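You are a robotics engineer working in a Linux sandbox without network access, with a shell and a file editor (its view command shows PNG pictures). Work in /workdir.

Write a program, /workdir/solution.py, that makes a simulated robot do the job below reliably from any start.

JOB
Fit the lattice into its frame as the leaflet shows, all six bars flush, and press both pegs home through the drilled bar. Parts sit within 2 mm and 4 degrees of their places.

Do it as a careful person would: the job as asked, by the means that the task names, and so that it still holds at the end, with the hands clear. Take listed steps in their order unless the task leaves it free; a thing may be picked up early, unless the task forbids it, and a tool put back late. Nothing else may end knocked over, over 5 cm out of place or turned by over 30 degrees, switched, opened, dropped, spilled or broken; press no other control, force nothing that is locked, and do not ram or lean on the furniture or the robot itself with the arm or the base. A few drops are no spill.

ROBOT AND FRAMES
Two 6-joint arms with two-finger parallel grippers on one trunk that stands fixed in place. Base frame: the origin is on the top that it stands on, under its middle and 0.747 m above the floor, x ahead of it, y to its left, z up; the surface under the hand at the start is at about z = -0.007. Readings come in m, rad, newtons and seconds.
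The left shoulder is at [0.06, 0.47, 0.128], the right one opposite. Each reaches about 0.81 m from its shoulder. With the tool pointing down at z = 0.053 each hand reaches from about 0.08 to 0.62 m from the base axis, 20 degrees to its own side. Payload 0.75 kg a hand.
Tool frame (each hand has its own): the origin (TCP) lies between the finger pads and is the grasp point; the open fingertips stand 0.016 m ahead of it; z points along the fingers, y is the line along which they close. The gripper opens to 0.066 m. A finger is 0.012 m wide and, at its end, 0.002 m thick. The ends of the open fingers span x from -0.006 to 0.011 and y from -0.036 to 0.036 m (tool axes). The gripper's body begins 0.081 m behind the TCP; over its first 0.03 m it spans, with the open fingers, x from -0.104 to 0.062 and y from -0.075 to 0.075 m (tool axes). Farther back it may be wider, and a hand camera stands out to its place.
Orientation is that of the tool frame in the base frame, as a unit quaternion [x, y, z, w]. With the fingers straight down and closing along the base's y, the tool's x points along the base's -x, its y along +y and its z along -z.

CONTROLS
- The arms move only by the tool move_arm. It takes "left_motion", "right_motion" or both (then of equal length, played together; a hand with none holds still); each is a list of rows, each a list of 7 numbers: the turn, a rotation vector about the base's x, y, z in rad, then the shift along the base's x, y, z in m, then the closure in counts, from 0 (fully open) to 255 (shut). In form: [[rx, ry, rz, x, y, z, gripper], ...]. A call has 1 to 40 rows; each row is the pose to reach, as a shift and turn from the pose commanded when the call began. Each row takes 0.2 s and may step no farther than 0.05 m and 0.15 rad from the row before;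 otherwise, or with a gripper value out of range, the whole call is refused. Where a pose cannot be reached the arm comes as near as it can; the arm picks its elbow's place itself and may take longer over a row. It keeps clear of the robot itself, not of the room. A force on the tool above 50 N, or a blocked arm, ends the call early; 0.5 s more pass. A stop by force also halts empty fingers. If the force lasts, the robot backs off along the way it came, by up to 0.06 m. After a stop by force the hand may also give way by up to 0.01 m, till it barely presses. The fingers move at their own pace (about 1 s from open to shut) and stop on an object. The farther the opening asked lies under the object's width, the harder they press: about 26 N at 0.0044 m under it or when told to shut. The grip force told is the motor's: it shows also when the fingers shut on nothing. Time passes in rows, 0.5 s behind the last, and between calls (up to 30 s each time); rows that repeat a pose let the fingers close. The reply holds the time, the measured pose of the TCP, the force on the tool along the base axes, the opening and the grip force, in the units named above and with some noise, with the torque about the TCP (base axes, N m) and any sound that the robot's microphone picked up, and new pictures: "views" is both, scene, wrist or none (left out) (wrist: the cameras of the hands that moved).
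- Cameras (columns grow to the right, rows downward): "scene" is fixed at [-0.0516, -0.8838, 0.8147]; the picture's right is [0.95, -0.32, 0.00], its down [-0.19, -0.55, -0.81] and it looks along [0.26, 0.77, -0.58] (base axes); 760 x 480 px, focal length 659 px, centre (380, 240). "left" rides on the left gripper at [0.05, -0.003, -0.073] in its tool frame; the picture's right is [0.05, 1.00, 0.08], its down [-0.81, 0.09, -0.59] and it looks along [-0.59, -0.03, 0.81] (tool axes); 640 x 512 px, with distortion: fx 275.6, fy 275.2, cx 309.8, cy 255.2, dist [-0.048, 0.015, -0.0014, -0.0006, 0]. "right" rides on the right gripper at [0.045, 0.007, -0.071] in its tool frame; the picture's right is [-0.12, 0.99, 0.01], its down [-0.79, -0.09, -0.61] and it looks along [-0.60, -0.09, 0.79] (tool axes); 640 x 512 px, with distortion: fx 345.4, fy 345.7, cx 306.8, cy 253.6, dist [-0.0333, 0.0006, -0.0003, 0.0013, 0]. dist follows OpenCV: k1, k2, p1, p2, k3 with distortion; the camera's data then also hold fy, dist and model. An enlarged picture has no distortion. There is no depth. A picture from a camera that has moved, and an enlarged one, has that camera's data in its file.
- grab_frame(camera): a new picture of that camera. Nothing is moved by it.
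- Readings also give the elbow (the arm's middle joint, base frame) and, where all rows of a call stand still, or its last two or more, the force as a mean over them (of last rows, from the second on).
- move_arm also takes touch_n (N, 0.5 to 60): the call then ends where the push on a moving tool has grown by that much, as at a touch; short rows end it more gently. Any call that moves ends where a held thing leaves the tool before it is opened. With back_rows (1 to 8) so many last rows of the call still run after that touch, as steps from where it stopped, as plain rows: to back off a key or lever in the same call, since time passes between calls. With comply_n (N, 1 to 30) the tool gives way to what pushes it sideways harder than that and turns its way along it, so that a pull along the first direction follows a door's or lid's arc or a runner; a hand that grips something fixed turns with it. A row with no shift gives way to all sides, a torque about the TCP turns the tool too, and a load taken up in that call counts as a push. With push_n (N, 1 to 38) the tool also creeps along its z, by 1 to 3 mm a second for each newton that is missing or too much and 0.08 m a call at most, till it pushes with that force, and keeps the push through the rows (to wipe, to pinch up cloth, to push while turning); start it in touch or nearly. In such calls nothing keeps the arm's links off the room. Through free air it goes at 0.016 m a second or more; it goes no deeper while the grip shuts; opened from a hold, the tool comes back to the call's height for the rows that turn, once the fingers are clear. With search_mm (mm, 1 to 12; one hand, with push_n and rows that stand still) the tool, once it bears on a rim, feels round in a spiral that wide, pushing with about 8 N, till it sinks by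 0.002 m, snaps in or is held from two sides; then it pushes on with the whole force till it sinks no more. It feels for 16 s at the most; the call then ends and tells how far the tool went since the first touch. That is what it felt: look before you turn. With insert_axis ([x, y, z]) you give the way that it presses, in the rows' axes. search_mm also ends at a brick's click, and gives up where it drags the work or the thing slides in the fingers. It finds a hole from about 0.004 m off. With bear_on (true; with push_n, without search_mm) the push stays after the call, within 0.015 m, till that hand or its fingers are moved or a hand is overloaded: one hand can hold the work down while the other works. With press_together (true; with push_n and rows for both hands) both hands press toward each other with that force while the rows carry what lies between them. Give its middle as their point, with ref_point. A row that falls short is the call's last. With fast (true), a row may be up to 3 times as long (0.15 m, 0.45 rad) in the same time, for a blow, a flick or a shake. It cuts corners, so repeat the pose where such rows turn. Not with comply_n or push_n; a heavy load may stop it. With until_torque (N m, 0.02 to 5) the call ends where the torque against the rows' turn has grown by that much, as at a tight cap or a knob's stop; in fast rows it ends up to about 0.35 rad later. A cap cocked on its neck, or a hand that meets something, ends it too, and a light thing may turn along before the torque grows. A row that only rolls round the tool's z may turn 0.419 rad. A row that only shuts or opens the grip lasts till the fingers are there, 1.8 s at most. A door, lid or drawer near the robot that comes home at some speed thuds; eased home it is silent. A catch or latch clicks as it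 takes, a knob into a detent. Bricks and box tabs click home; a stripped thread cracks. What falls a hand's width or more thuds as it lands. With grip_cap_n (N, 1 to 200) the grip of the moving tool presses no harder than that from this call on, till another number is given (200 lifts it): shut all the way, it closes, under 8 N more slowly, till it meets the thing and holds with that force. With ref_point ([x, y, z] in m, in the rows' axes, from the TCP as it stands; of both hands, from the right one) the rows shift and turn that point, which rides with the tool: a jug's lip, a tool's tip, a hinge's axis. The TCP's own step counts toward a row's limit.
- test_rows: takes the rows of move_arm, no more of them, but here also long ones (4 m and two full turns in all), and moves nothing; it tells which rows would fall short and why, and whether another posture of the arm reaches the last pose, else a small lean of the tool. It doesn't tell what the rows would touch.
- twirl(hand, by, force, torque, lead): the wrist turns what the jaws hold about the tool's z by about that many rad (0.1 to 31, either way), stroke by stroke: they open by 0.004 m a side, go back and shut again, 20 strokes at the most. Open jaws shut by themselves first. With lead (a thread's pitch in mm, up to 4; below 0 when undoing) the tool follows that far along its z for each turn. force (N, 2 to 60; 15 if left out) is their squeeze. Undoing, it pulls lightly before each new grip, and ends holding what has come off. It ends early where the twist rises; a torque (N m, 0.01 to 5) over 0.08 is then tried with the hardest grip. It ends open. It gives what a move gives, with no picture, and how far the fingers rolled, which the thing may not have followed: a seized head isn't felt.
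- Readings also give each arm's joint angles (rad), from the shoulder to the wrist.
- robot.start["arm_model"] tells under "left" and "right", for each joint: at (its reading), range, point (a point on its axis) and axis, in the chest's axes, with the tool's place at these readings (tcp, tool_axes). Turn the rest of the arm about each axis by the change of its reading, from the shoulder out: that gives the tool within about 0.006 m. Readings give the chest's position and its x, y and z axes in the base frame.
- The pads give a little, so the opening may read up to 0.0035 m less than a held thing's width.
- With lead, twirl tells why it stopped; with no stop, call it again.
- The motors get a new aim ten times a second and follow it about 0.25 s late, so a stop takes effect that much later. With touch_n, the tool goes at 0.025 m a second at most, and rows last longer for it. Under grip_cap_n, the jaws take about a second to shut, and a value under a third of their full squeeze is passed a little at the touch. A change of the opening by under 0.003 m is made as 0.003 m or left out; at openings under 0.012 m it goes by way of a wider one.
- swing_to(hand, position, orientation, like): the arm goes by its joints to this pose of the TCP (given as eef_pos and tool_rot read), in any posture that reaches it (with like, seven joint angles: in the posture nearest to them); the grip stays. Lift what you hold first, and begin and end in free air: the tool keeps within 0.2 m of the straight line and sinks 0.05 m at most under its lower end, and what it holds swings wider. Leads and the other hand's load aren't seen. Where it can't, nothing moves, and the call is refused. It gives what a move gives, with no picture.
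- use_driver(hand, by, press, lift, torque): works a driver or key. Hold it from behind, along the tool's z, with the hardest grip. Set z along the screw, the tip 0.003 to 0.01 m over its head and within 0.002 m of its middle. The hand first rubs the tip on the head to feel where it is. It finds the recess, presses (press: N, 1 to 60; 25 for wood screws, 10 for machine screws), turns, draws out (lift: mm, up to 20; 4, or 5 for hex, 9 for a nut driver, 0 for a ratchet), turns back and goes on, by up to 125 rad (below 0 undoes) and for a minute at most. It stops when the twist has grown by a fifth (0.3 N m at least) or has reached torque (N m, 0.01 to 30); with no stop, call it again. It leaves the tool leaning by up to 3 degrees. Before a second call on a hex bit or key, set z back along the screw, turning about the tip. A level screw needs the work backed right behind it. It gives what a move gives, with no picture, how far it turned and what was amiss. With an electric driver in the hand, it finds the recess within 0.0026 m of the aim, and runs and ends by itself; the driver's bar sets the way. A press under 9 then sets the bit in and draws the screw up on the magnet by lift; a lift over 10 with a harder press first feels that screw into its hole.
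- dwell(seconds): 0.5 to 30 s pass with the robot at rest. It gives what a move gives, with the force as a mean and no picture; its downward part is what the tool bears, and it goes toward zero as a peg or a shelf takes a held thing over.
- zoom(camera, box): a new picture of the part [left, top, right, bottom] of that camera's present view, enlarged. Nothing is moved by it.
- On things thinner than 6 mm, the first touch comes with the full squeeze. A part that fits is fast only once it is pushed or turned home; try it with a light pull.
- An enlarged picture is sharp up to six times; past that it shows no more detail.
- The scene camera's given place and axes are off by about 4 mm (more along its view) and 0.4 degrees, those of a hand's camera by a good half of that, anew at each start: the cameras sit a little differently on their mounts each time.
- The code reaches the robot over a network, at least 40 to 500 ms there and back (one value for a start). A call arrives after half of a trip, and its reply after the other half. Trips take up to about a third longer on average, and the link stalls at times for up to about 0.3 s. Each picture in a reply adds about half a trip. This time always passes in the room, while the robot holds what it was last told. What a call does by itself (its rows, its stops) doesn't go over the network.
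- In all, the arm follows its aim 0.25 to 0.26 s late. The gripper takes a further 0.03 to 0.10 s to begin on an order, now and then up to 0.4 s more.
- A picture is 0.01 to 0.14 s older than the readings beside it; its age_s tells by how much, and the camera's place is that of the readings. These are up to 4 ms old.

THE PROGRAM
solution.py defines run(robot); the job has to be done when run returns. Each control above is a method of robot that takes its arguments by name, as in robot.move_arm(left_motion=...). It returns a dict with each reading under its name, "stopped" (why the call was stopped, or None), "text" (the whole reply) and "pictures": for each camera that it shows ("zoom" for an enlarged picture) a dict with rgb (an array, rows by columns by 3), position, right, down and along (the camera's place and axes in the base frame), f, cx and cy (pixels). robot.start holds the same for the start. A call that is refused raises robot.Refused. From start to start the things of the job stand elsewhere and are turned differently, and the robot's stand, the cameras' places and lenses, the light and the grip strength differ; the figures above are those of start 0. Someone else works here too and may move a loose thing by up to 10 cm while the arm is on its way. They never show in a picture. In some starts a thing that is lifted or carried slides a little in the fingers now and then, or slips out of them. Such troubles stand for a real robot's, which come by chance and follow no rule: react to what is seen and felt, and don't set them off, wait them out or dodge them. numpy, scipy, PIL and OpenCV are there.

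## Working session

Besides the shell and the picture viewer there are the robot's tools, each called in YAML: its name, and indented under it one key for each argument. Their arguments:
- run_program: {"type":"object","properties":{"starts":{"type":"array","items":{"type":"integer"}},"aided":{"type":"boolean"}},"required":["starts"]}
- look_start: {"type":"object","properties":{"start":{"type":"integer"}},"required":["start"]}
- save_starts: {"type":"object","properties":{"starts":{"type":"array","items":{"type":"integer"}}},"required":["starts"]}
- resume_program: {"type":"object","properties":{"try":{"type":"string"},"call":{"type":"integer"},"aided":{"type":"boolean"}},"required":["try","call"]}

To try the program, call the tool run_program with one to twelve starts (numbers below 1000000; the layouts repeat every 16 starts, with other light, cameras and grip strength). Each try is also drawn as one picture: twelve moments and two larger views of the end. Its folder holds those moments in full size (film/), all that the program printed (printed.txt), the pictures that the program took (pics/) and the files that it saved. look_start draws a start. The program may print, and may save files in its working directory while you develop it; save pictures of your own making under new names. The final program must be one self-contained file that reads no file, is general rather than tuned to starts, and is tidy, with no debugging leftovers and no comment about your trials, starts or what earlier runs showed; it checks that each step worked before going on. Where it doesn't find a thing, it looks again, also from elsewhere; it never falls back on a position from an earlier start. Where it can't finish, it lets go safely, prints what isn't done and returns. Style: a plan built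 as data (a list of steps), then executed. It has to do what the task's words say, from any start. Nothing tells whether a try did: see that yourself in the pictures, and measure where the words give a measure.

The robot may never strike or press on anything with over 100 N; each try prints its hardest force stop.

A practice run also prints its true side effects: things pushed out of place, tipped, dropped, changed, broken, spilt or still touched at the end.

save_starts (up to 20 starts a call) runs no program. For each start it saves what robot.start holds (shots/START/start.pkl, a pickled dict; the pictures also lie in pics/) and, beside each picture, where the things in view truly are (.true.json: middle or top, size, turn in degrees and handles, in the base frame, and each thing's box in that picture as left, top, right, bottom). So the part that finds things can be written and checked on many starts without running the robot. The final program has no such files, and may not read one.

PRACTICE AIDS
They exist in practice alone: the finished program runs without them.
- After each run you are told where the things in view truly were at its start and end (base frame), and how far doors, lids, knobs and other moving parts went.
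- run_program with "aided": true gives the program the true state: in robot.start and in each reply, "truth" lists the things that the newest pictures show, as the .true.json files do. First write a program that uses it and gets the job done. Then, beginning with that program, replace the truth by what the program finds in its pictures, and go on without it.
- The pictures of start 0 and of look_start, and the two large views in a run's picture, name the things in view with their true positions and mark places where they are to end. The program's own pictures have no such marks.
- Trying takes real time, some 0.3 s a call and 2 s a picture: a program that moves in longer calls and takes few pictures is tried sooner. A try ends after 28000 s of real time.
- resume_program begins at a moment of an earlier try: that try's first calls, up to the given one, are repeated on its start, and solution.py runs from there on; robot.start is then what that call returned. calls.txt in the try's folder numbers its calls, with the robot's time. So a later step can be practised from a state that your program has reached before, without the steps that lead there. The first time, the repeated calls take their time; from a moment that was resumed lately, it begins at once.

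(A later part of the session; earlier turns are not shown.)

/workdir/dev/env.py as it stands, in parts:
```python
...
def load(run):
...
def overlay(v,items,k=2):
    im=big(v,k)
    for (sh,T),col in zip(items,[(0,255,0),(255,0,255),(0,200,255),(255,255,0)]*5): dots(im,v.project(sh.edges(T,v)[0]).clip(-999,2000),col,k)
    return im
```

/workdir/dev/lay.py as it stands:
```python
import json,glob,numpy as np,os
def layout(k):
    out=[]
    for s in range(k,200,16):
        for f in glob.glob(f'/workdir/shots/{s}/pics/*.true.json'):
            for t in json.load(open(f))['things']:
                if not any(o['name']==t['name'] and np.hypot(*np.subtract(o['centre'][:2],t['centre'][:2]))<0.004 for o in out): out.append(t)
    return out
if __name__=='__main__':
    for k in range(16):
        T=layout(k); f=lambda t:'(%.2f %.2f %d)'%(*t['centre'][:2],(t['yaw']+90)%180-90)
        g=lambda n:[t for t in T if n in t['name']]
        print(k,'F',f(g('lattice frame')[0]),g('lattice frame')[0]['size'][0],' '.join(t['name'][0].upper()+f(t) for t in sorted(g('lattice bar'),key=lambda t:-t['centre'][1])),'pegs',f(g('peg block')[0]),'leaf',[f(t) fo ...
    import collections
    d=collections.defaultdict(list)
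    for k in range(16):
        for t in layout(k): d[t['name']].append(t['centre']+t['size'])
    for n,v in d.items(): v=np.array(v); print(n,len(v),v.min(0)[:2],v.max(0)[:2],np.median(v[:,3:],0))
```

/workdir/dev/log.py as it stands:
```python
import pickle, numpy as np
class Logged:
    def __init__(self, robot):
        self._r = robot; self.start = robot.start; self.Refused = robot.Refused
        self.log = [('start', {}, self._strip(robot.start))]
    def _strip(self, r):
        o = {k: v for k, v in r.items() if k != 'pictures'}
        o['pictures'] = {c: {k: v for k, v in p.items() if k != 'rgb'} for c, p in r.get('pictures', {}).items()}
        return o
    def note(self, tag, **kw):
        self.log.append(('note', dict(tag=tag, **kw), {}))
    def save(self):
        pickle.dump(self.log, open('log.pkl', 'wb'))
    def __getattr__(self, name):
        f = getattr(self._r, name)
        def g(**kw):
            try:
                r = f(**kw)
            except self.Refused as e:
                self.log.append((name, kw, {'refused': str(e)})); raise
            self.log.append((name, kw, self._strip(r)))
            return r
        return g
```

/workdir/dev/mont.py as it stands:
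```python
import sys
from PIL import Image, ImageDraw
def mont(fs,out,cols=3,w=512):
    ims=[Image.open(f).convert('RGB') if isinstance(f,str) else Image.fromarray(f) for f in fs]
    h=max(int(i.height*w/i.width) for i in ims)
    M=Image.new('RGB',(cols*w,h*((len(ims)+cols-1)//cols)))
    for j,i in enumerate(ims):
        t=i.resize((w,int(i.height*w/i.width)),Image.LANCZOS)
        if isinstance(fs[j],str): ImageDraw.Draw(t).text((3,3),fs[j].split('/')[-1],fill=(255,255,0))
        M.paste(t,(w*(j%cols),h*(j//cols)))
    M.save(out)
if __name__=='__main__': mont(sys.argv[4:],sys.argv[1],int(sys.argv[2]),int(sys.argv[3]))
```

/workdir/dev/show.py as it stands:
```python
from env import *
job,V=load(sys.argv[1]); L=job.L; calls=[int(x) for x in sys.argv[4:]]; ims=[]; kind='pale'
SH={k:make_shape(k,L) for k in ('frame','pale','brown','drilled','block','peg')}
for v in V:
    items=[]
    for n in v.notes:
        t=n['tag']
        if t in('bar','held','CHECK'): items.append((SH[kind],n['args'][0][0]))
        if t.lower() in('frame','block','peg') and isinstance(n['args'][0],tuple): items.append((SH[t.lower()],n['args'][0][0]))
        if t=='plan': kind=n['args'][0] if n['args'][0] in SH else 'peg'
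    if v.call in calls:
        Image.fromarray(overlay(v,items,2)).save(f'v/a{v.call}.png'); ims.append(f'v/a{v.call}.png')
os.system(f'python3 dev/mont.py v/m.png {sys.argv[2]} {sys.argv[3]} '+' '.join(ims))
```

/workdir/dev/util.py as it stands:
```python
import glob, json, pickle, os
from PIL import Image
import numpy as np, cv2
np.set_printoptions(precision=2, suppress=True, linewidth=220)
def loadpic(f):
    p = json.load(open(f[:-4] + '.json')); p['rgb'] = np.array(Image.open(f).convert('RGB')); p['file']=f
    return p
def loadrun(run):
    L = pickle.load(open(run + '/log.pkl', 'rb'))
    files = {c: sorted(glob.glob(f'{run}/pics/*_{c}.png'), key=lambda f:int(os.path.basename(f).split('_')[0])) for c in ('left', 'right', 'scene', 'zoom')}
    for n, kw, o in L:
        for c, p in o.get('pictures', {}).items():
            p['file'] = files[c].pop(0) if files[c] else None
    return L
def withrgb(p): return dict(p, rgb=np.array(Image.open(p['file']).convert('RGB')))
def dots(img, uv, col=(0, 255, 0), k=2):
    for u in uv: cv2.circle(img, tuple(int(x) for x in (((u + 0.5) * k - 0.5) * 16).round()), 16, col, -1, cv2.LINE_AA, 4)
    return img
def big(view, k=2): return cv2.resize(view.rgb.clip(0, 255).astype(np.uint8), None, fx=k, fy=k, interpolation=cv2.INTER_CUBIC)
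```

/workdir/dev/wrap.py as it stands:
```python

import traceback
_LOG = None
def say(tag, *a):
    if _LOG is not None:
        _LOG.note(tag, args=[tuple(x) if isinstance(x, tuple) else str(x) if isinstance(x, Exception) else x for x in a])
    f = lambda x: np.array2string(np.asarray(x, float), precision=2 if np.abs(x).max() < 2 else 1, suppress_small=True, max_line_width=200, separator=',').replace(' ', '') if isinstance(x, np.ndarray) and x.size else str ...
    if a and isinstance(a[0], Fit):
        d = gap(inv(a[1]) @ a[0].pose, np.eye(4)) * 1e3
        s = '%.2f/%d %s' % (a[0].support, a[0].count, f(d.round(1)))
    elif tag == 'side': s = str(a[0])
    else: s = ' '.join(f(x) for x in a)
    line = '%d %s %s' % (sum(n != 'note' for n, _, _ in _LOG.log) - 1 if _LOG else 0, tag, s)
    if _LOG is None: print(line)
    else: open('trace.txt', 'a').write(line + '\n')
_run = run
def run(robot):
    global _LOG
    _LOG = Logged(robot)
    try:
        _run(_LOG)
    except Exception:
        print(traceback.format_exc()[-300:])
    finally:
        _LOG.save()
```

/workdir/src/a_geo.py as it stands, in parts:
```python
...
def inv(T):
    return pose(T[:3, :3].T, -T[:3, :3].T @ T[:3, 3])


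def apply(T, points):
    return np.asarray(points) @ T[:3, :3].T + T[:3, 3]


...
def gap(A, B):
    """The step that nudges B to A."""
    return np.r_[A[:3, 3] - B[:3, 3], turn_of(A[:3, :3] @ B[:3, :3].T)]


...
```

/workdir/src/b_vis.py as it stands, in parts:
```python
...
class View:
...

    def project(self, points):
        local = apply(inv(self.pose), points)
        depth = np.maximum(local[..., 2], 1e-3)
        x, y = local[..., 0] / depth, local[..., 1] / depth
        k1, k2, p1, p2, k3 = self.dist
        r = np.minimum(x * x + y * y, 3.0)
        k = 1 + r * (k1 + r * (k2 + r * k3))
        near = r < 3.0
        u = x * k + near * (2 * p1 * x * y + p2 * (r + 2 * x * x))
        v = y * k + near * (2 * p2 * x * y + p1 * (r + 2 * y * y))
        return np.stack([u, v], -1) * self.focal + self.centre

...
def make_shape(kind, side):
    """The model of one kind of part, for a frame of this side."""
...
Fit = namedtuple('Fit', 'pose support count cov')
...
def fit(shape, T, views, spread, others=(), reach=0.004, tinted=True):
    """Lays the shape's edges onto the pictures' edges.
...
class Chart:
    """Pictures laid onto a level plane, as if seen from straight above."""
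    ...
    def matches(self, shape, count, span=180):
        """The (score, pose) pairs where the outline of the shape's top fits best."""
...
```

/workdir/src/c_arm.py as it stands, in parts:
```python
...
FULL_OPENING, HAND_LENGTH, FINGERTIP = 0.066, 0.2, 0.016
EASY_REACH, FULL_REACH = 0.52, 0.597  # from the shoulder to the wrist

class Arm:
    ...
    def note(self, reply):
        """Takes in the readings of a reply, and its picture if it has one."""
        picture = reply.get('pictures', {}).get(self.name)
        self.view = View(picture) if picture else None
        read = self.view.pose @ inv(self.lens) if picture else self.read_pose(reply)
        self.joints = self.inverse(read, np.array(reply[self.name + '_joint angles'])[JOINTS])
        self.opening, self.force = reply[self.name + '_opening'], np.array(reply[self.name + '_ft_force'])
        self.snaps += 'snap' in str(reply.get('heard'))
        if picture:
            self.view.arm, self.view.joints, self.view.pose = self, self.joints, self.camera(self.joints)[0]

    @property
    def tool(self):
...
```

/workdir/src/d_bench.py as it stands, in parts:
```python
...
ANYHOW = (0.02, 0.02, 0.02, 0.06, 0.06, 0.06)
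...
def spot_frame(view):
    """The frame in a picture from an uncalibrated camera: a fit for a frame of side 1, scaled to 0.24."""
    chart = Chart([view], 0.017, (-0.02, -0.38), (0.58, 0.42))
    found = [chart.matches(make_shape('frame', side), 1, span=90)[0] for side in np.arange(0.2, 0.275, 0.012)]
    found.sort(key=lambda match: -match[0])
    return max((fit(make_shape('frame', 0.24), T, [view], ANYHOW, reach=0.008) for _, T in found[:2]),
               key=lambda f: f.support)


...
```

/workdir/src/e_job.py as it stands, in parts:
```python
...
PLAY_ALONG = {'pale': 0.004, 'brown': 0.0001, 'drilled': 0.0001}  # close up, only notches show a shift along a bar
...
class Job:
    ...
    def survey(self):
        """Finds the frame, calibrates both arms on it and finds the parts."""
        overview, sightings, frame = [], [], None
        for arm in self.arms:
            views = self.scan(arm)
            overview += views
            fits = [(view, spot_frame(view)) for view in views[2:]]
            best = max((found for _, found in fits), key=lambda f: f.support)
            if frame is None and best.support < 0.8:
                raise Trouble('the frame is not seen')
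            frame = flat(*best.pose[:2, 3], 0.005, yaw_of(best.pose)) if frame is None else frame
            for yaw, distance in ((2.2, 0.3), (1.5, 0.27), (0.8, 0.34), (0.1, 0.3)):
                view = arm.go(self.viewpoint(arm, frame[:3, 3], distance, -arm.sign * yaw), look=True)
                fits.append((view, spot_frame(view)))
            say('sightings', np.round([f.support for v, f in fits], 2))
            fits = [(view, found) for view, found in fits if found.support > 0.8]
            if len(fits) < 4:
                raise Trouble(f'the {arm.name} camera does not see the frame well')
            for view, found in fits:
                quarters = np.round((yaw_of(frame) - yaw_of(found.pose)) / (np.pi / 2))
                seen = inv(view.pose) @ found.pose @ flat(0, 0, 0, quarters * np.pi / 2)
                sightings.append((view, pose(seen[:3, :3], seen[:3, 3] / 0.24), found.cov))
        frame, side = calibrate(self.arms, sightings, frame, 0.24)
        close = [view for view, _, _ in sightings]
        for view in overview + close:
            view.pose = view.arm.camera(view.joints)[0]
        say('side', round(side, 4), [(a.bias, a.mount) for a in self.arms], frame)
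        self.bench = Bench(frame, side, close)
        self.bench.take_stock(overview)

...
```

View /workdir/v/m.png

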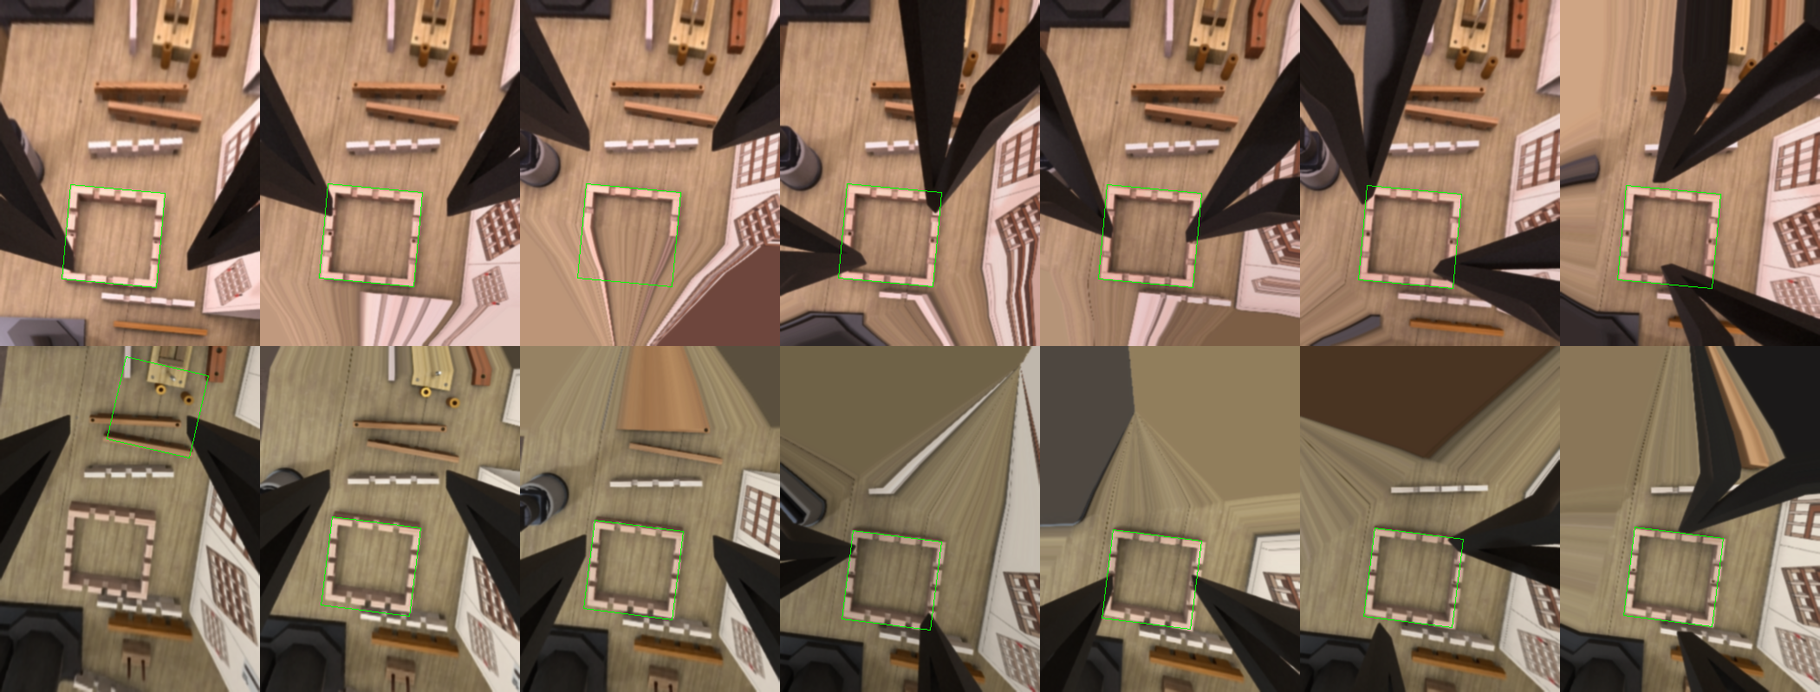

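```bash
cd /workdir && python3 dev/lay.py | cut -c1-260; python3 - <<'E'
import json,glob
o=[]
for d in sorted(glob.glob('/workdir/shots/*'),key=lambda d:int(d.split('/')[-1])):
    for f in glob.glob(d+'/pics/*scene.true.json'):
        for t in json.load(open(f))['things']:
            if 'lattice frame' in t['name']: o.append((d.split('/')[-1],t['size'][0],t['centre']))
print(o)
E
```

```text
0 F (0.30 0.06 89) 0.226 B(0.28 0.52 -24) B(0.31 0.32 4) P(0.20 0.24 23) P(0.27 -0.10 -1) P(0.26 -0.15 -5) D(0.19 -0.22 2) pegs (0.21 0.37 -14) leaf ['(0.54 0.03 -87)', '(0.57 -0.53 -90)']
1 F (0.25 0.00 85) 0.244 D(0.44 0.41 9) P(0.28 0.24 10) P(0.29 0.16 1) B(0.23 -0.19 7) P(0.21 -0.25 9) B(0.29 -0.32 -11) pegs (0.40 0.34 13) leaf ['(0.57 -0.01 89)']
2 F (0.25 0.01 -72) 0.239 B(0.07 0.27 4) B(0.20 0.23 22) P(0.22 0.18 18) D(0.30 -0.13 14) P(0.31 -0.18 9) P(0.41 -0.25 5) pegs (0.23 0.36 6) leaf ['(0.55 0.05 -77)', '(0.68 -0.49 -76)']
3 F (0.32 -0.01 -77) 0.249 D(0.15 0.24 6) P(0.30 0.22 16) B(0.29 0.16 18) P(0.28 -0.19 14) B(0.46 -0.20 10) P(0.42 -0.25 13) pegs (0.32 0.33 22) leaf ['(0.58 0.11 -79)']
4 F (0.21 0.01 -82) 0.231 B(0.34 0.33 10) D(0.23 0.23 10) P(0.20 0.19 7) P(0.28 -0.14 8) B(0.31 -0.20 16) P(0.34 -0.28 25) pegs (0.12 0.31 2) leaf ['(0.49 0.09 -80)']
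5 F (0.33 -0.03 -16) 0.235 P(0.33 0.36 16) P(0.33 0.18 -6) B(0.36 0.14 -5) B(0.34 -0.24 -13) D(0.27 -0.29 1) P(0.32 -0.36 -3) pegs (0.30 0.27 10) leaf ['(0.61 -0.02 83)']
6 F (0.23 0.17 4) 0.219 P(0.26 0.59 20) B(0.35 0.38 4) P(0.32 0.31 4) P(0.28 -0.05 -4) B(0.32 -0.12 8) D(0.29 -0.18 0) pegs (0.32 0.47 4) leaf ['(0.66 -0.40 -82)']
7 F (0.32 0.04 -82) 0.248 P(0.36 0.41 22) P(0.30 0.26 6) B(0.30 0.22 3) B(0.32 -0.12 5) D(0.35 -0.18 -3) P(0.29 -0.22 4) pegs (0.17 0.34 -4) leaf ['(0.67 -0.51 -83)', '(0.59 -0.00 -86)']
8 F (0.30 -0.11 73) 0.241 P(0.26 0.25 -31) D(0.41 0.11 -5) P(0.33 0.06 -3) B(0.30 -0.30 -13) B(0.25 -0.33 -9) P(0.35 -0.44 -17) pegs (0.47 0.22 -12) leaf ['(0.58 -0.21 83)']
9 F (0.30 0.06 -76) 0.23 P(0.25 0.31 7) D(0.33 0.27 17) P(0.28 0.20 10) B(0.26 -0.13 22) B(0.32 -0.19 18) P(0.37 -0.27 14) pegs (0.35 0.44 26) leaf ['(0.55 0.07 -74)']
10 F (0.32 -0.02 -82) 0.253 P(0.37 0.43 -9) P(0.36 0.27 10) B(0.37 0.20 28) D(0.39 -0.20 -9) B(0.29 -0.26 3) P(0.32 -0.31 2) pegs (0.42 0.33 1) leaf ['(0.62 0.00 -87)']
11 F (0.26 0.03 -74) 0.242 B(0.29 0.35 17) D(0.19 0.25 11) P(0.26 0.20 13) B(0.20 -0.15 12) P(0.28 -0.21 8) P(0.39 -0.24 3) pegs (0.09 0.30 -13) leaf ['(0.56 0.08 -85)']
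12 F (0.25 0.00 -87) 0.24 P(0.18 0.27 7) D(0.26 0.23 16) B(0.28 0.15 -2) P(0.33 -0.19 7) B(0.35 -0.23 13) P(0.51 -0.28 16) pegs (0.25 0.35 -19) leaf ['(0.56 0.05 -81)']
13 F (0.34 -0.08 82) 0.238 P(0.37 0.17 -2) P(0.35 0.13 -2) B(0.34 0.08 -5) P(0.38 -0.26 -2) B(0.23 -0.31 3) D(0.28 -0.39 -13) pegs (0.32 0.24 -33) leaf ['(0.63 -0.14 84)']
14 F (0.20 0.00 6) 0.247 B(0.28 0.30 12) P(0.33 0.24 11) P(0.31 0.18 1) D(0.34 -0.15 7) B(0.20 -0.22 14) P(0.29 -0.29 18) pegs (0.29 0.38 -4) leaf ['(0.65 -0.54 -84)', '(0.59 0.04 -85)']
15 F (0.22 0.02 -85) 0.248 P(0.43 0.41 -9) P(0.23 0.23 11) P(0.28 0.18 1) D(0.31 -0.15 -8) B(0.30 -0.23 9) B(0.34 -0.30 -6) pegs (0.37 0.32 40) leaf ['(0.56 0.04 -85)']
lattice frame 16 [ 0.205 -0.107] [0.344 0.168] [0.2405 0.2405 0.0235]
pale lattice bar 48 [ 0.177 -0.444] [0.507 0.59 ] [0.2405 0.015  0.0235]
brown lattice bar 32 [ 0.065 -0.333] [0.46 0.52] [0.2405 0.015  0.0235]
drilled lattice bar 16 [ 0.154 -0.391] [0.441 0.405] [0.2405 0.015  0.0235]
dark peg 29 [0.1   0.227] [0.454 0.47 ] [0.008 0.008 0.035]
peg block 16 [0.093 0.223] [0.474 0.469] [0.0815 0.037  0.02  ]
lattice leaflet 15 [ 0.495 -0.208] [0.633 0.108] [0.418 0.192 0.264]
brass spacer 32 [ 0.194 -0.512] [ 0.445 -0.245] [0.021 0.021 0.022]
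red wedge 4 [0.116 0.597] [0.289 0.737] [0.0205 0.014  0.0555]
guide bar 5 [ 0.412 -0.556] [ 0.507 -0.445] [0.313 0.034 0.016]
drill jig leaflet 5 [ 0.575 -0.542] [ 0.677 -0.402] [0.43  0.197 0.272]
bush block 5 [ 0.293 -0.793] [ 0.455 -0.663] [0.124 0.034 0.021]
short rail blank 4 [ 0.262 -0.595] [ 0.293 -0.393] [0.206 0.015 0.022]
dowel block 1 [0.095 0.67 ] [0.095 0.67 ] [0.12  0.077 0.024]
[('0', 0.226, [0.301, 0.055, 0.004]), ('1', 0.244, [0.248, 0.004, 0.002]), ('2', 0.239, [0.251, 0.013, 0.008]), ('3', 0.249, [0.317, -0.006, 0.007]), ('4', 0.231, [0.21, 0.007, 0.003]), ('5', 0.235, [0.325, -0.03, 0.009]), ('6', 0.219, [0.234, 0.168, 0.003]), ('7', 0.248, [0.317, 0.042, 0.007]), ('8', 0.241, [0.299, -0.107, 0.009]), ('9', 0.23, [0.301, 0.058, 0.005]), ('10', 0.253, [0.318, -0.022, 0.007]), ('11', 0.242, [0.255, 0.029, 0.007]), ('12', 0.24, [0.251, 0.0, 0.004]), ('13', 0.238, [0.344, -0.08, 0.003]), ('14', 0.247, [0.205, 0.001, 0.007]), ('15', 0.248, [0.221, 0.021, 0.003]), ('16', 0.226, [0.301, 0.055, 0.004]), ('17', 0.244, [0.248, 0.004, 0.002]), ('18', 0.239, [0.251, 0.013, 0.008]), ('19', 0.249, [0.317, -0.006, 0.007]), ('20', 0.231, [0.21, 0.007, 0.003]), ('21', 0.235, [0.325, -0.03, 0.009]), ('22', 0.219, [0.234, 0.168, 0.003]), ('23', 0.248, [0.317, 0.042, 0.007]), ('24', 0.241, [0.299, -0.107, 0.009]), ('25', 0.23, [0.301, 0.058, 0.005]), ('26', 0.253, [0.318, -0.022, 0.007]), ('27', 0.242, [0.255, 0.029, 0.007]), ('28', 0.24, [0.251, 0.0, 0.004]), ('29', 0.238, [0.344, -0.08, 0.003]), ('30', 0.247, [0.205, 0.001, 0.007]), ('31', 0.248, [0.221, 0.021, 0.003]), ('32', 0.226, [0.301, 0.055, 0.004]), ('38', 0.219, [0.234, 0.168, 0.003]), ('54', 0.219, [0.234, 0.168, 0.003]), ('70', 0.219, [0.234, 0.168, 0.003])]
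```

```bash
cd /workdir && cat > dev/t12.py <<'E'
from env import *
job,V=load('runs/016_start14')
F=np.array([(0.002,0.018),(0.006,0.018),(0.040,-0.022),(0.062,-0.026),(0.062,-0.062),(0.004,-0.062)])
ims=[]
ops={}
k=0
for n,kw,o in job.log[1:]:
    k+=n!='note'
    if 'left_opening' in o: ops[k]=o
sel=[v for v in V if v.call in (5,27,28,29,30,16)]+[v for v in V if v.arm.name=='right'][14:18]
for v in sel:
    im=v.rgb.clip(0,255).astype(np.uint8).copy()
    im[v.robot_mask>0]//=2; im[v.robot_mask>0]+=np.uint8([60,0,0])
    op=ops[v.call][v.arm.name+'_opening']
    for s in (-1,1):
        P=np.c_[0*F[:,0],s*(F[:,0]+op/2),F[:,1]]
        P=np.concatenate([np.linspace(a,b,8) for a,b in zip(P,np.roll(P,-1,0))])
        cv2.polylines(im,[v.project(apply(v.tool,P)).astype(np.int32)],True,(0,255,0))
    ims.append(im); print(v.call,op)
mont(ims,'v/m.png',3,520)
E
python3 dev/t12.py
```

```text
5 0.0661
16 0.0661
29 0.015
83 0.0661
84 0.0301
89 0.015
92 0.015
```

View /workdir/v/m.png

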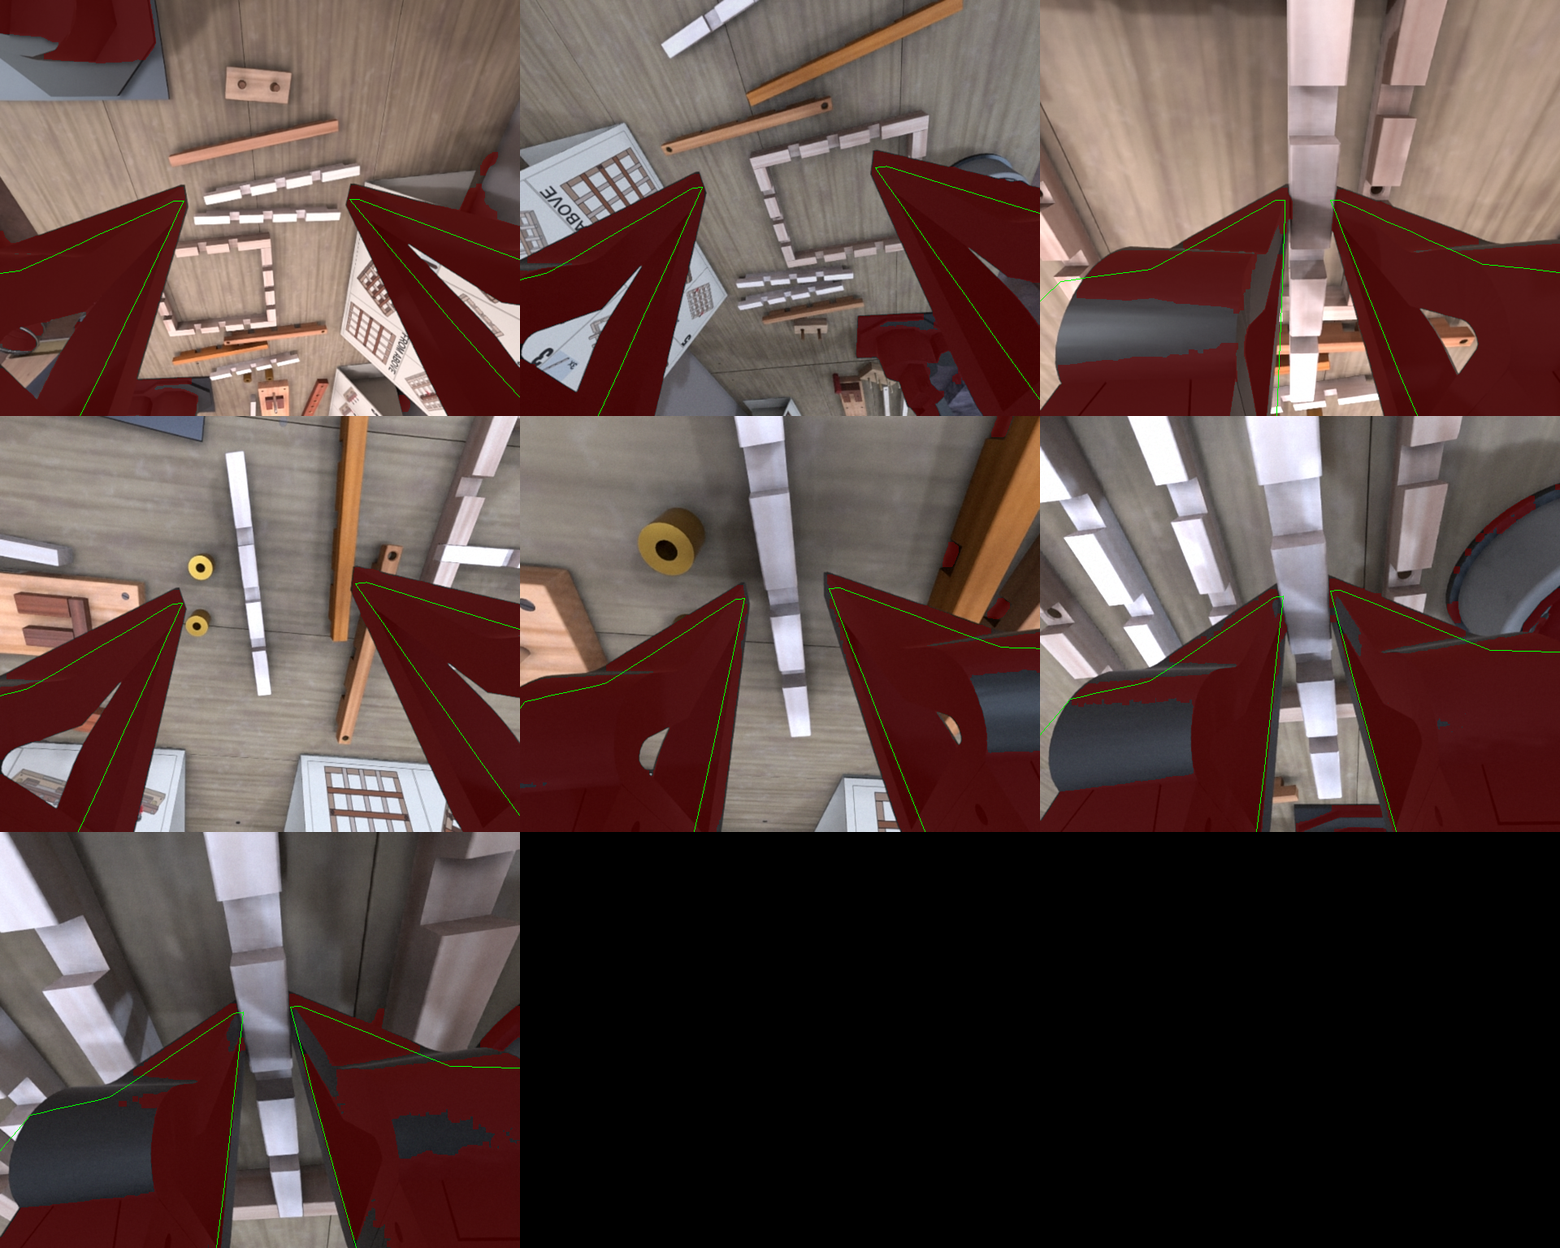

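```bash
cd /workdir && awk '$1>=95 && $1<=150' runs/016_start14/trace.txt | cut -c1-140; echo; grep -A32 "plan drilled" runs/016_start8/trace.txt | cut -c1-120
```

```text
96 frame 0.90/716 [-0.2,-3.1,-0.8,0.3,-0.,6.2]
96 CHECK 0.97/211 [0.1,-0.2,0.2,0.1,-0.,-0.1]
96 plan brown left 0.25 0.0 [11.9,6.5]
98 bar 1.00/202 [0.7,-0.8,0.1,-1.9,-0.9,0.6]
98 holes 0.01
99 bar 0.93/155 [0.,0.4,0.9,-0.5,-3.6,-2.6]
101 grasp [-0.4,-0.2,-0.5,1.1,-5.2,4.6]
104 held 0.96/155 [0.,-0.3,0.4,-0.2,-1.2,-4.2]
104 frame 0.80/483 [0.5,0.2,0.8,-1.5,-1.8,-1.4]
106 over 1 [-0.,-0.9,-0.9,-6.1,0.8,3.7]
108 held 0.47/64 [0.3,0.3,0.1,0.,-13.3,-0.1]
108 TROUBLE the brown bar is not seen in the hand
131 refound 0.92/1857 [-0.1,0.6,-0.6,2.4,0.,0.9]
131 pale []
131 brown [1.33,1.28,1.26,1.1,0.99]
131 holes 0.01
131 holes 0.0
131 holes 1.21
131 block [1.63,1.11,1.07]
131 pegs [0.76,0.78]
131 plan brown left 0.24 0.0 [11.,6.5]
133 bar 1.00/198 [0.7,-0.5,0.,-1.1,-0.8,-0.1]
133 holes 0.0
134 bar 0.94/156 [0.,0.1,1.,-0.9,-3.7,-2.1]
136 grasp [2.2,-0.7,0.1,-0.8,-1.5,3.6]
139 held 0.98/157 [-0.,-0.5,1.9,0.1,5.9,2.9]
139 frame 0.79/470 [0.3,-0.2,0.9,-0.6,-0.8,-0.5]
141 over 1 [-0.2,-1.,-1.3,1.2,3.6,-2.4]
143 held 0.59/73 [-0.5,0.2,-0.,0.,-1.5,-1.6]
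143 ends [-5.6,-6.3]
147 frame 0.86/619 [0.8,2.2,-0.8,0.6,1.5,-2.]
147 CHECK 0.67/127 [0.3,-1.2,8.6,0.6,8.3,-0.]
147 TROUBLE the brown bar is not flush

116 plan drilled left 2.02 23.0 [-6.,-106.7]
118 bar 0.96/186 [-0.4,-0.6,-0.6,0.3,-2.,1.5]
118 holes 1.24
119 bar 0.98/165 [0.,-0.3,-0.6,-1.4,-3.3,-2.6]
121 grasp [0.6,-1.8,2.,-5.4,-4.,-5.8]
124 held 0.85/137 [0.,-2.1,2.1,0.,12.7,-22.2]
124 frame 0.96/328 [-0.3,-1.2,-0.6,-2.,2.1,2.]
126 over -1 [0.4,-0.9,2.5,-7.6,0.3,-3.]
128 held 0.95/157 [2.2,1.7,-3.3,-0.1,21.3,12.9]
128 ends [10.9,12.]
130 held 0.83/137 [-0.,1.,6.2,0.1,-85.6,-2.9]
130 frame 0.93/357 [2.6,1.,0.,2.,0.3,3.]
132 over 1 [0.2,-0.5,-0.5,-2.7,-6.1,0.8]
134 held 0.92/153 [1.6,-0.5,2.5,-0.,5.9,10.1]
134 ends [10.2,10.8]
136 held 0.99/165 [0.,-0.5,1.1,-0.1,4.8,6.4]
136 frame 0.96/449 [-0.4,-0.5,0.3,-0.3,0.5,2.9]
138 over -1 [0.9,-0.,2.2,-5.2,-2.3,5.]
140 held 0.97/151 [1.7,0.2,-0.2,-0.,31.9,7.6]
140 ends [13.7,10.6]
142 held 0.95/159 [0.,0.1,-0.3,-0.1,-2.5,0.2]
142 frame 0.94/330 [1.1,0.7,-0.,-0.5,-0.3,-6.9]
144 over 1 [1.6,-0.2,-2.4,0.9,-1.6,7.8]
146 held 0.97/115 [0.5,0.3,-1.1,-0.,8.2,-3.5]
146 ends [-0.42,-1.16]
150 frame 0.94/1602 [-0.8,0.8,1.6,0.7,0.4,3.9]
150 CHECK 1.00/82 [-0.1,-0.,-0.2,-0.,-0.6,0.1]
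150 plan peg left 2.51 40.0 [14.4,-73.3]
151 block 1.00/82 [-1.3,-0.7,1.2,-0.6,-0.9,-0.4]
151 peg 0.81/22 [0.3,-0.3,0.1,0.9,2.4,-0.]
152 block 0.87/87 [-2.2,-0.9,-0.5,0.1,-1.,-0.3]
152 peg 0.93/25 [0.1,-0.,0.4,0.3,0.7,-0.]
154 grasp [1.2,0.1,1.4,-0.2,1.8,3.1]
```

```bash
cd /workdir && python3 dev/show.py runs/016_start14 2 800 104 108 139 143
```

```text
(no output)
```

View /workdir/v/m.png

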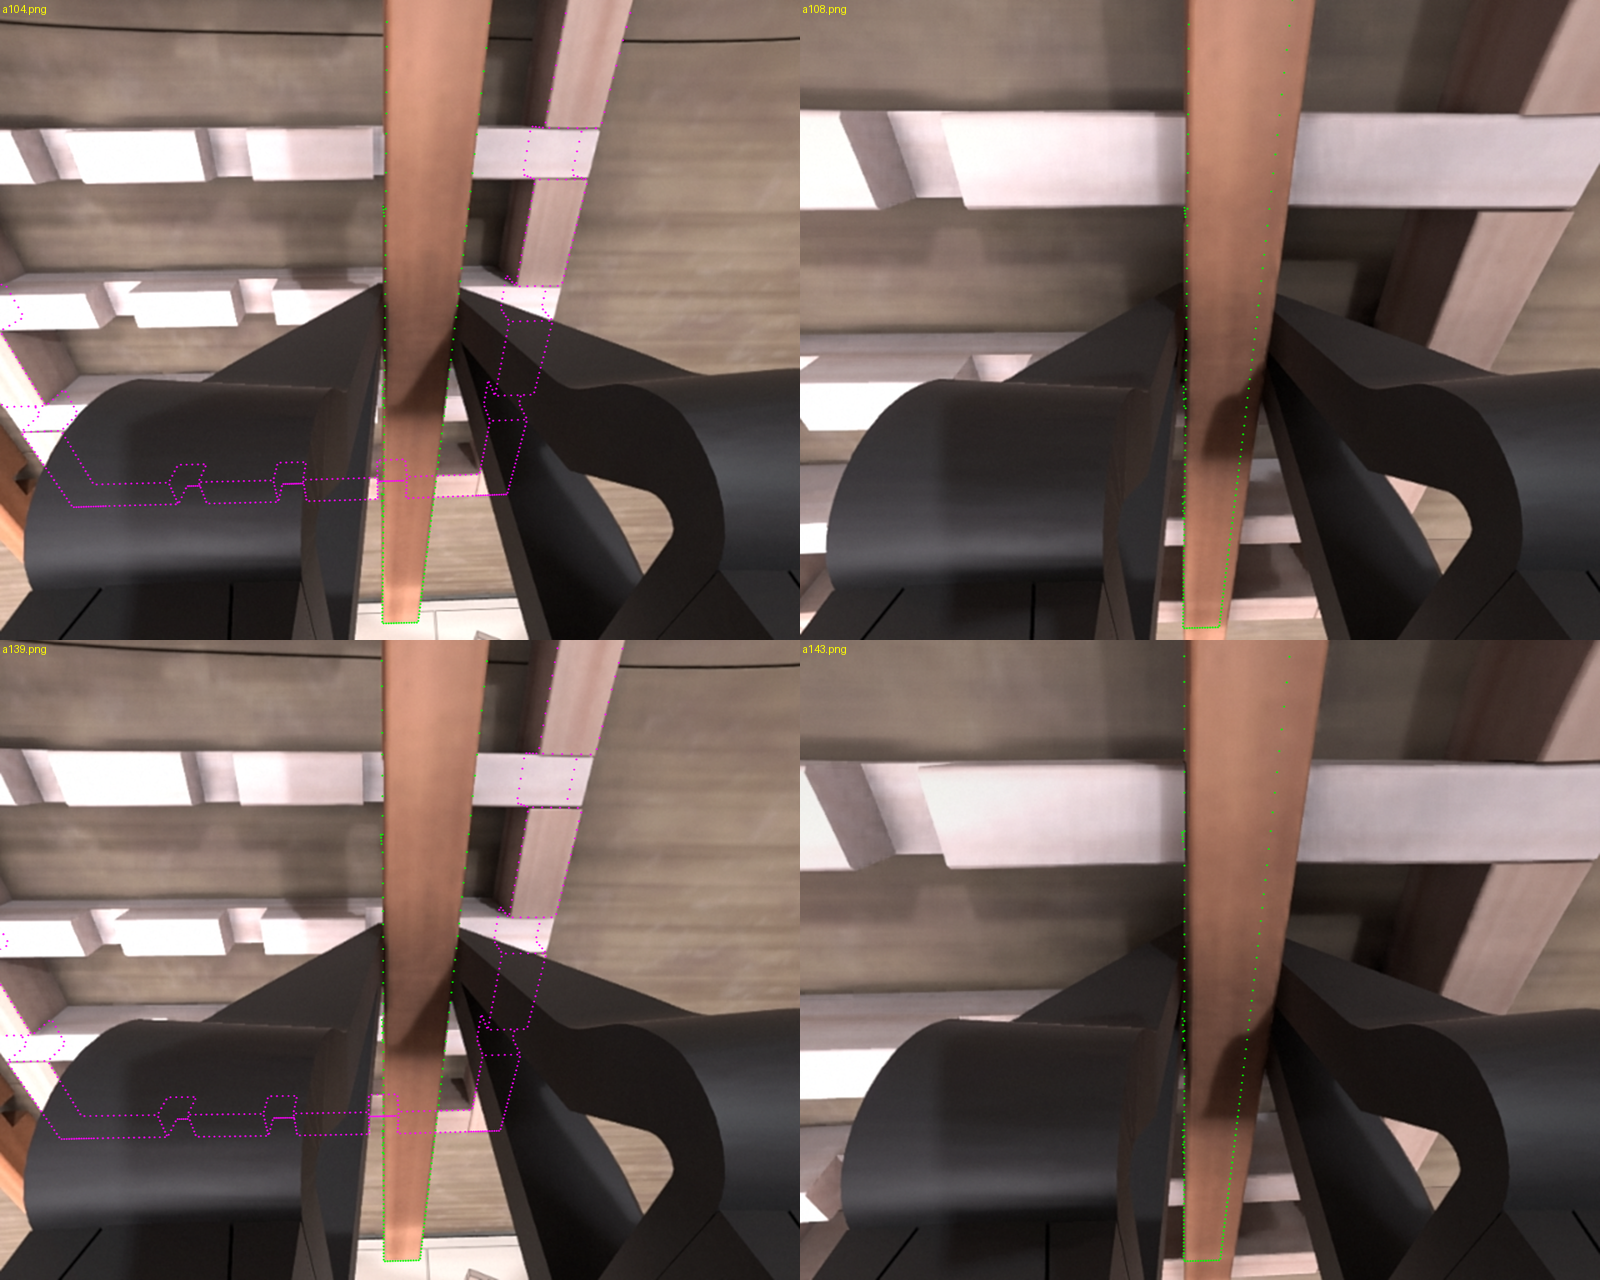

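```bash
cd /workdir && cp -r src /workdir/dev/src_016 && python3 - <<'E'
import re
def sub(f,a,b):
    s=open(f).read(); assert s.count(a)==1,(f,a,s.count(a)); open(f,'w').write(s.replace(a,b))
B,C,D,J='src/b_vis.py','src/c_arm.py','src/d_bench.py','src/e_job.py'
sub(B,'''    def project(self, points):
        local''','''    def cover(self, corners):
        """Adds a flat piece of the robot to the mask."""
        outline = np.linspace(corners, np.roll(corners, -1, 0), 8, axis=1).reshape(-1, 3)
        cv2.fillPoly(self.robot_mask, [self.project(outline).astype(np.int32)], 1)

    def project(self, points):
        local''')
sub(C,'''EASY_REACH, FULL_REACH''','''FINGER = np.array([(0.004, y, z) for y, z in (
    (0.002, 0.018), (0.006, 0.018), (0.036, -0.017), (0.062, -0.02), (0.062, -0.062), (0.004, -0.062))])
EASY_REACH, FULL_REACH''')
sub(C,'''        if picture:
            self.view.arm,''','''        if picture:
            for side in (-1, 1):
                self.view.cover(apply(read, (FINGER + [0, self.opening / 2, 0]) * [1, side, 1]))
            self.view.arm,''')
sub(D,'''    """The frame in a picture from an uncalibrated camera: a fit for a frame of side 1, scaled to 0.24."""
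    chart = Chart([view], 0.017, (-0.02, -0.38), (0.58, 0.42))
    found = [chart.matches(make_shape('frame', side), 1, span=90)[0] for side in np.arange(0.2, 0.275, 0.012)]
    found.sort(key=lambda match: -match[0])
    return max((fit(make_shape('frame', 0.24), T, [view], ANYHOW, reach=0.008) for _, T in found[:2]),
               key=lambda f: f.support)
''','''    """The frame in a picture from an uncalibrated camera: its fit, and the side that it seems to have."""
    chart = Chart([view], 0.017, (-0.02, -0.38), (0.58, 0.42))
    shapes = [make_shape('frame', side) for side in np.arange(0.19, 0.285, 0.01)]
    found = sorted(((*chart.matches(shape, 1, span=90)[0], shape) for shape in shapes), key=lambda match: -match[0])
    return max(((fit(shape, T, [view], ANYHOW, reach=0.008), 2 * shape.half[0]) for _, T, shape in found[:3]),
               key=lambda pair: pair[0].support)
''')
sub(J,'''            fits = [(view, spot_frame(view)) for view in views[2:]]
            best = max((found for _, found in fits), key=lambda f: f.support)''','''            fits = [(view, *spot_frame(view)) for view in views[2:]]
            best = max((found for _, found, _ in fits), key=merit)''')
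sub(J,'''                fits.append((view, spot_frame(view)))
            say('sightings', np.round([f.support for v, f in fits], 2))
            fits = [(view, found) for view, found in fits if found.support > 0.8]''','''                fits.append((view, *spot_frame(view)))
            say('sightings', np.round([f[1].support for f in fits], 2))
            fits = [(view, found, side) for view, found, side in fits if found.support > 0.8]''')
sub(J,'''            for view, found in fits:
                quarters''','''            for view, found, side in fits:
                quarters''')
sub(J,'seen[:3, 3] / 0.24)','seen[:3, 3] / side)')
E
cat > dev/t11.py <<'E'
from env import *
job,V=load('runs/016_start6')
t=time.time()
print([(round(f.support,2),round(s,2)) for f,s in [spot_frame(v) for v in V[2:9]+V[11:18]]],time.time()-t)
E
python3 dev/t11.py
cat > dev/t13.py <<'E'
from env import *
import env
# replay in-hand fits with several hypotheses
for run in sorted(glob.glob('runs/01[56]_start*')):
    try: job,V=load(run); L=job.L
    except Exception as e: continue
    SH={k:make_shape(k,L) for k in ('frame','pale','brown','drilled','block','peg')}; kind='pale'; o=[]; first=False; prev=None
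    for v in V:
        tags=[n['tag'] for n in v.notes]
        for n in v.notes:
            t=n['tag']
            if t=='grasp': first=True
            if t=='held':
                f=Fit(*n['args'][0]); d=gap(inv(n['args'][1])@f.pose,np.eye(4))*1e3
                if first and kind!='peg': o.append('%s%s %.2f y%.1f z%.1f p%d w%d'%(kind[0],v.arm.name[0].upper(),f.support,d[1],d[2],d[4],d[5]))
                first=False
            if t=='plan': kind=n['args'][0] if n['args'][0] in SH else 'peg'
    print(run[5:],' | '.join(o))
E
python3 dev/t13.py
```

```text
[(np.float64(0.98), np.float64(0.21)), (np.float64(0.97), np.float64(0.21)), (np.float64(0.97), np.float64(0.23)), (np.float64(0.97), np.float64(0.22)), (np.float64(0.96), np.float64(0.21)), (np.float64(0.96), np.float64(0.21)), (np.float64(0.98), np.float64(0.21)), (np.float64(0.96), np.float64(0.2)), (np.float64(0.95), np.float64(0.2)), (np.float64(0.94), np.float64(0.21)), (np.float64(0.96), np.float64(0.21)), (np.float64(0.95), np.float64(0.21)), (np.float64(0.98), np.float64(0.21)), (np.float64(0.98), np.float64(0.2))] 37.8779616355896
015_start0 pL 0.79 y-0.5 z0.2 p8 w2 | pL 0.83 y-0.4 z0.2 p7 w5 | pR 0.70 y0.1 z0.1 p-4 w2 | bL 0.74 y-0.4 z0.6 p4 w4 | bL 0.50 y-0.2 z0.6 p-10 w-4 | dR 0.43 y0.0 z2.6 p13 w12
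015_start1 pL 0.80 y-0.0 z-0.2 p0 w3 | pL 0.81 y-0.0 z0.2 p0 w3 | pR 0.78 y-0.1 z-0.4 p0 w2 | bR 0.82 y-0.1 z0.9 p49 w2 | bR 0.91 y-0.3 z2.3 p-5 w-4 | dL 0.86 y-0.1 z-3.4 p117 w0
015_start2 pL 0.94 y0.2 z-0.2 p-2 w0 | pR 0.76 y-0.1 z-0.1 p0 w0 | pR 0.77 y-0.2 z-0.3 p1 w-4 | bL 0.93 y0.2 z2.1 p-15 w0 | bL 0.84 y0.0 z0.7 p-15 w2 | dR 0.84 y-0.1 z0.1 p16 w2
015_start3 pL 0.80 y0.0 z-0.5 p-2 w-3 | pR 0.70 y-0.8 z0.2 p-7 w-3 | pR 0.72 y-0.5 z-0.1 p-16 w3 | bL 0.59 y-0.0 z0.9 p19 w-5 | bL 0.60 y0.2 z1.8 p-10 w2 | bR 0.84 y-0.4 z1.1 p0 w6
015_start4 pL 0.79 y-0.4 z-0.3 p1 w1 | pR 0.73 y-0.0 z-0.1 p-5 w5 | pR 0.82 y-0.6 z-1.0 p22 w-14 | bL 0.76 y-0.3 z0.3 p2 w5 | bR 0.94 y-0.1 z-0.4 p-3 w5 | dL 0.89 y-0.4 z0.3 p7 w3
015_start5 pL 0.87 y-0.3 z0.0 p-2 w0 | pL 0.84 y-0.4 z-0.1 p-4 w2 | pR 0.92 y0.2 z-0.1 p1 w-7 | bL 0.91 y-0.4 z0.7 p-24 w0 | bR 0.87 y0.1 z-0.1 p-9 w-3 | dR 0.84 y0.3 z0.2 p0 w0
016_start10 pL 0.94 y0.1 z-0.1 p5 w1 | pL 0.95 y0.3 z0.2 p-2 w4 | pR 0.94 y-0.3 z0.1 p-5 w0 | bL 0.94 y-0.0 z0.0 p4 w-7 | bR 0.99 y-0.0 z0.2 p-4 w12 | dR 0.97 y-0.2 z0.2 p24 w3
016_start11 pL 0.55 y-0.1 z1.7 p-14 w-2 | pR 0.91 y-0.0 z-2.0 p48 w-2 | pR 0.94 y0.0 z0.4 p-3 w-1 | bL 0.74 y-0.7 z0.3 p-10 w-14 | bR 0.99 y0.2 z-0.2 p-18 w3 | dL 0.82 y-0.1 z0.7 p24 w10
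016_start12 pL 0.98 y0.4 z0.1 p0 w-1 | pR 0.91 y-0.2 z0.1 p0 w3 | pR 0.86 y-0.8 z-0.6 p1 w-18 | bL 0.95 y0.2 z0.4 p-5 w1 | bR 0.97 y-0.3 z0.5 p-7 w0 | dL 0.90 y0.7 z2.4 p17 w14
016_start13 pL 0.98 y0.2 z0.4 p6 w3 | pL 0.99 y0.3 z-0.4 p0 w7 | pR 0.91 y0.0 z0.1 p2 w-2 | bL 1.00 y0.0 z0.3 p-3 w-2 | bR 1.00 y0.0 z0.5 p-8 w0 | dR 0.99 y-0.2 z-0.3 p-8 w-9
016_start14 pL 0.99 y-0.4 z0.5 p-2 w6 | pL 0.92 y-0.6 z0.9 p-22 w0 | pL 0.95 y-0.6 z0.9 p-10 w0 | pR 0.98 y-0.3 z0.2 p-6 w3 | bL 0.96 y-0.3 z0.4 p-1 w-4 | bL 0.98 y-0.5 z1.9 p5 w2 | bR 0.99 y-0.4 z0.1 p1 w3
016_start15 pL 0.94 y-0.3 z0.4 p4 w-4 | pL 0.94 y-0.0 z0.2 p0 w6 | pL 0.94 y-0.1 z0.2 p3 w1 | bR 0.96 y-0.2 z1.0 p4 w3 | bR 0.96 y-0.5 z-1.0 p-18 w6 | dR 0.88 y-0.2 z3.9 p23 w4
016_start8 pL 0.96 y-0.3 z0.3 p-1 w1 | pL 0.90 y0.0 z-0.2 p1 w6 | pR 0.92 y-0.8 z-1.9 p32 w3 | bR 0.99 y-0.7 z-1.5 p40 w3 | bR 0.97 y-0.9 z0.2 p-13 w-1 | dL 0.85 y-2.1 z2.1 p12 w-22
016_start9 pL 0.95 y-0.1 z0.3 p0 w0 | pL 0.94 y-0.1 z0.1 p1 w0 | pR 0.91 y0.0 z0.0 p-3 w3 | bR 0.99 y0.1 z0.3 p-3 w0 | bR 0.99 y-0.1 z-0.0 p-5 w0 | dL 0.96 y0.0 z-0.1 p13 w6
```

```bash
cd /workdir && cat > dev/t13.py <<'E'
from env import *
import env
ims=[]
for run in sorted(glob.glob('runs/01[56]_start*')):
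    try: job,V=load(run); L=job.L
    except Exception as e: continue
    SH={k:make_shape(k,L) for k in ('frame','pale','brown','drilled','block','peg')}; kind='pale'; o=[]; first=False; prev=None
    for v in V:
        for n in v.notes:
            t=n['tag']
            if t=='grasp': first=True
            if t=='held':
                G=n['args'][1]
                if first and kind!='peg':
                    sp=(PLAY_ALONG[kind],0.001,0.002,0.002,0.06,0.006)
                    fs=[fit(SH[kind],G,[v],sp,(),r,tinted=ti) for r in (0.006,0.002) for ti in (True,False)]
                    f=max(fs,key=merit); d=gap(inv(G)@f.pose,np.eye(4))*1e3
                    if f.support<0.88 or abs(d[5])>9:
                        o.append('%d %s%s %s y%.1f z%.1f p%d w%d'%(v.call,kind[0],v.arm.name[0].upper(),np.array([x.support for x in fs]),d[1],d[2],d[4],d[5]))
                        im=overlay(v,[(SH[kind],f.pose)],2)[:,420:840].copy(); cv2.putText(im,run[5:]+' %d'%v.call,(5,1000),0,1,(255,255,0),2); ims.append(im)
                first=False
            if t=='plan': kind=n['args'][0] if n['args'][0] in SH else 'peg'
    print(run[5:],' | '.join(o))
mont(ims[:12],'v/m.png',6,320)
E
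python3 dev/t13.py
```

```text
015_start0 125 dR [0.34 0.85 0.33 0.85] y0.3 z3.9 p24 w11
015_start1 
015_start2 
015_start3 
015_start4 58 pR [0.74 0.89 0.7  0.85] y-0.6 z-1.2 p-5 w-14
015_start5 
016_start10 115 bR [0.95 0.99 0.95 0.99] y-0.0 z0.3 p-3 w12
016_start11 29 pL [0.49 0.56 0.42 0.47] y-0.1 z1.8 p-14 w-2 | 73 bL [0.83 0.87 0.84 0.87] y-0.6 z0.1 p55 w1
016_start12 58 pR [0.64 0.85 0.59 0.85] y-0.8 z-0.6 p1 w-17 | 105 dL [0.67 0.86 0.67 0.86] y0.5 z2.1 p14 w8
016_start13 
016_start14 
016_start15 
016_start8 124 dL [0.53 0.6  0.52 0.59] y-0.5 z-0.7 p-12 w3
016_start9 
```

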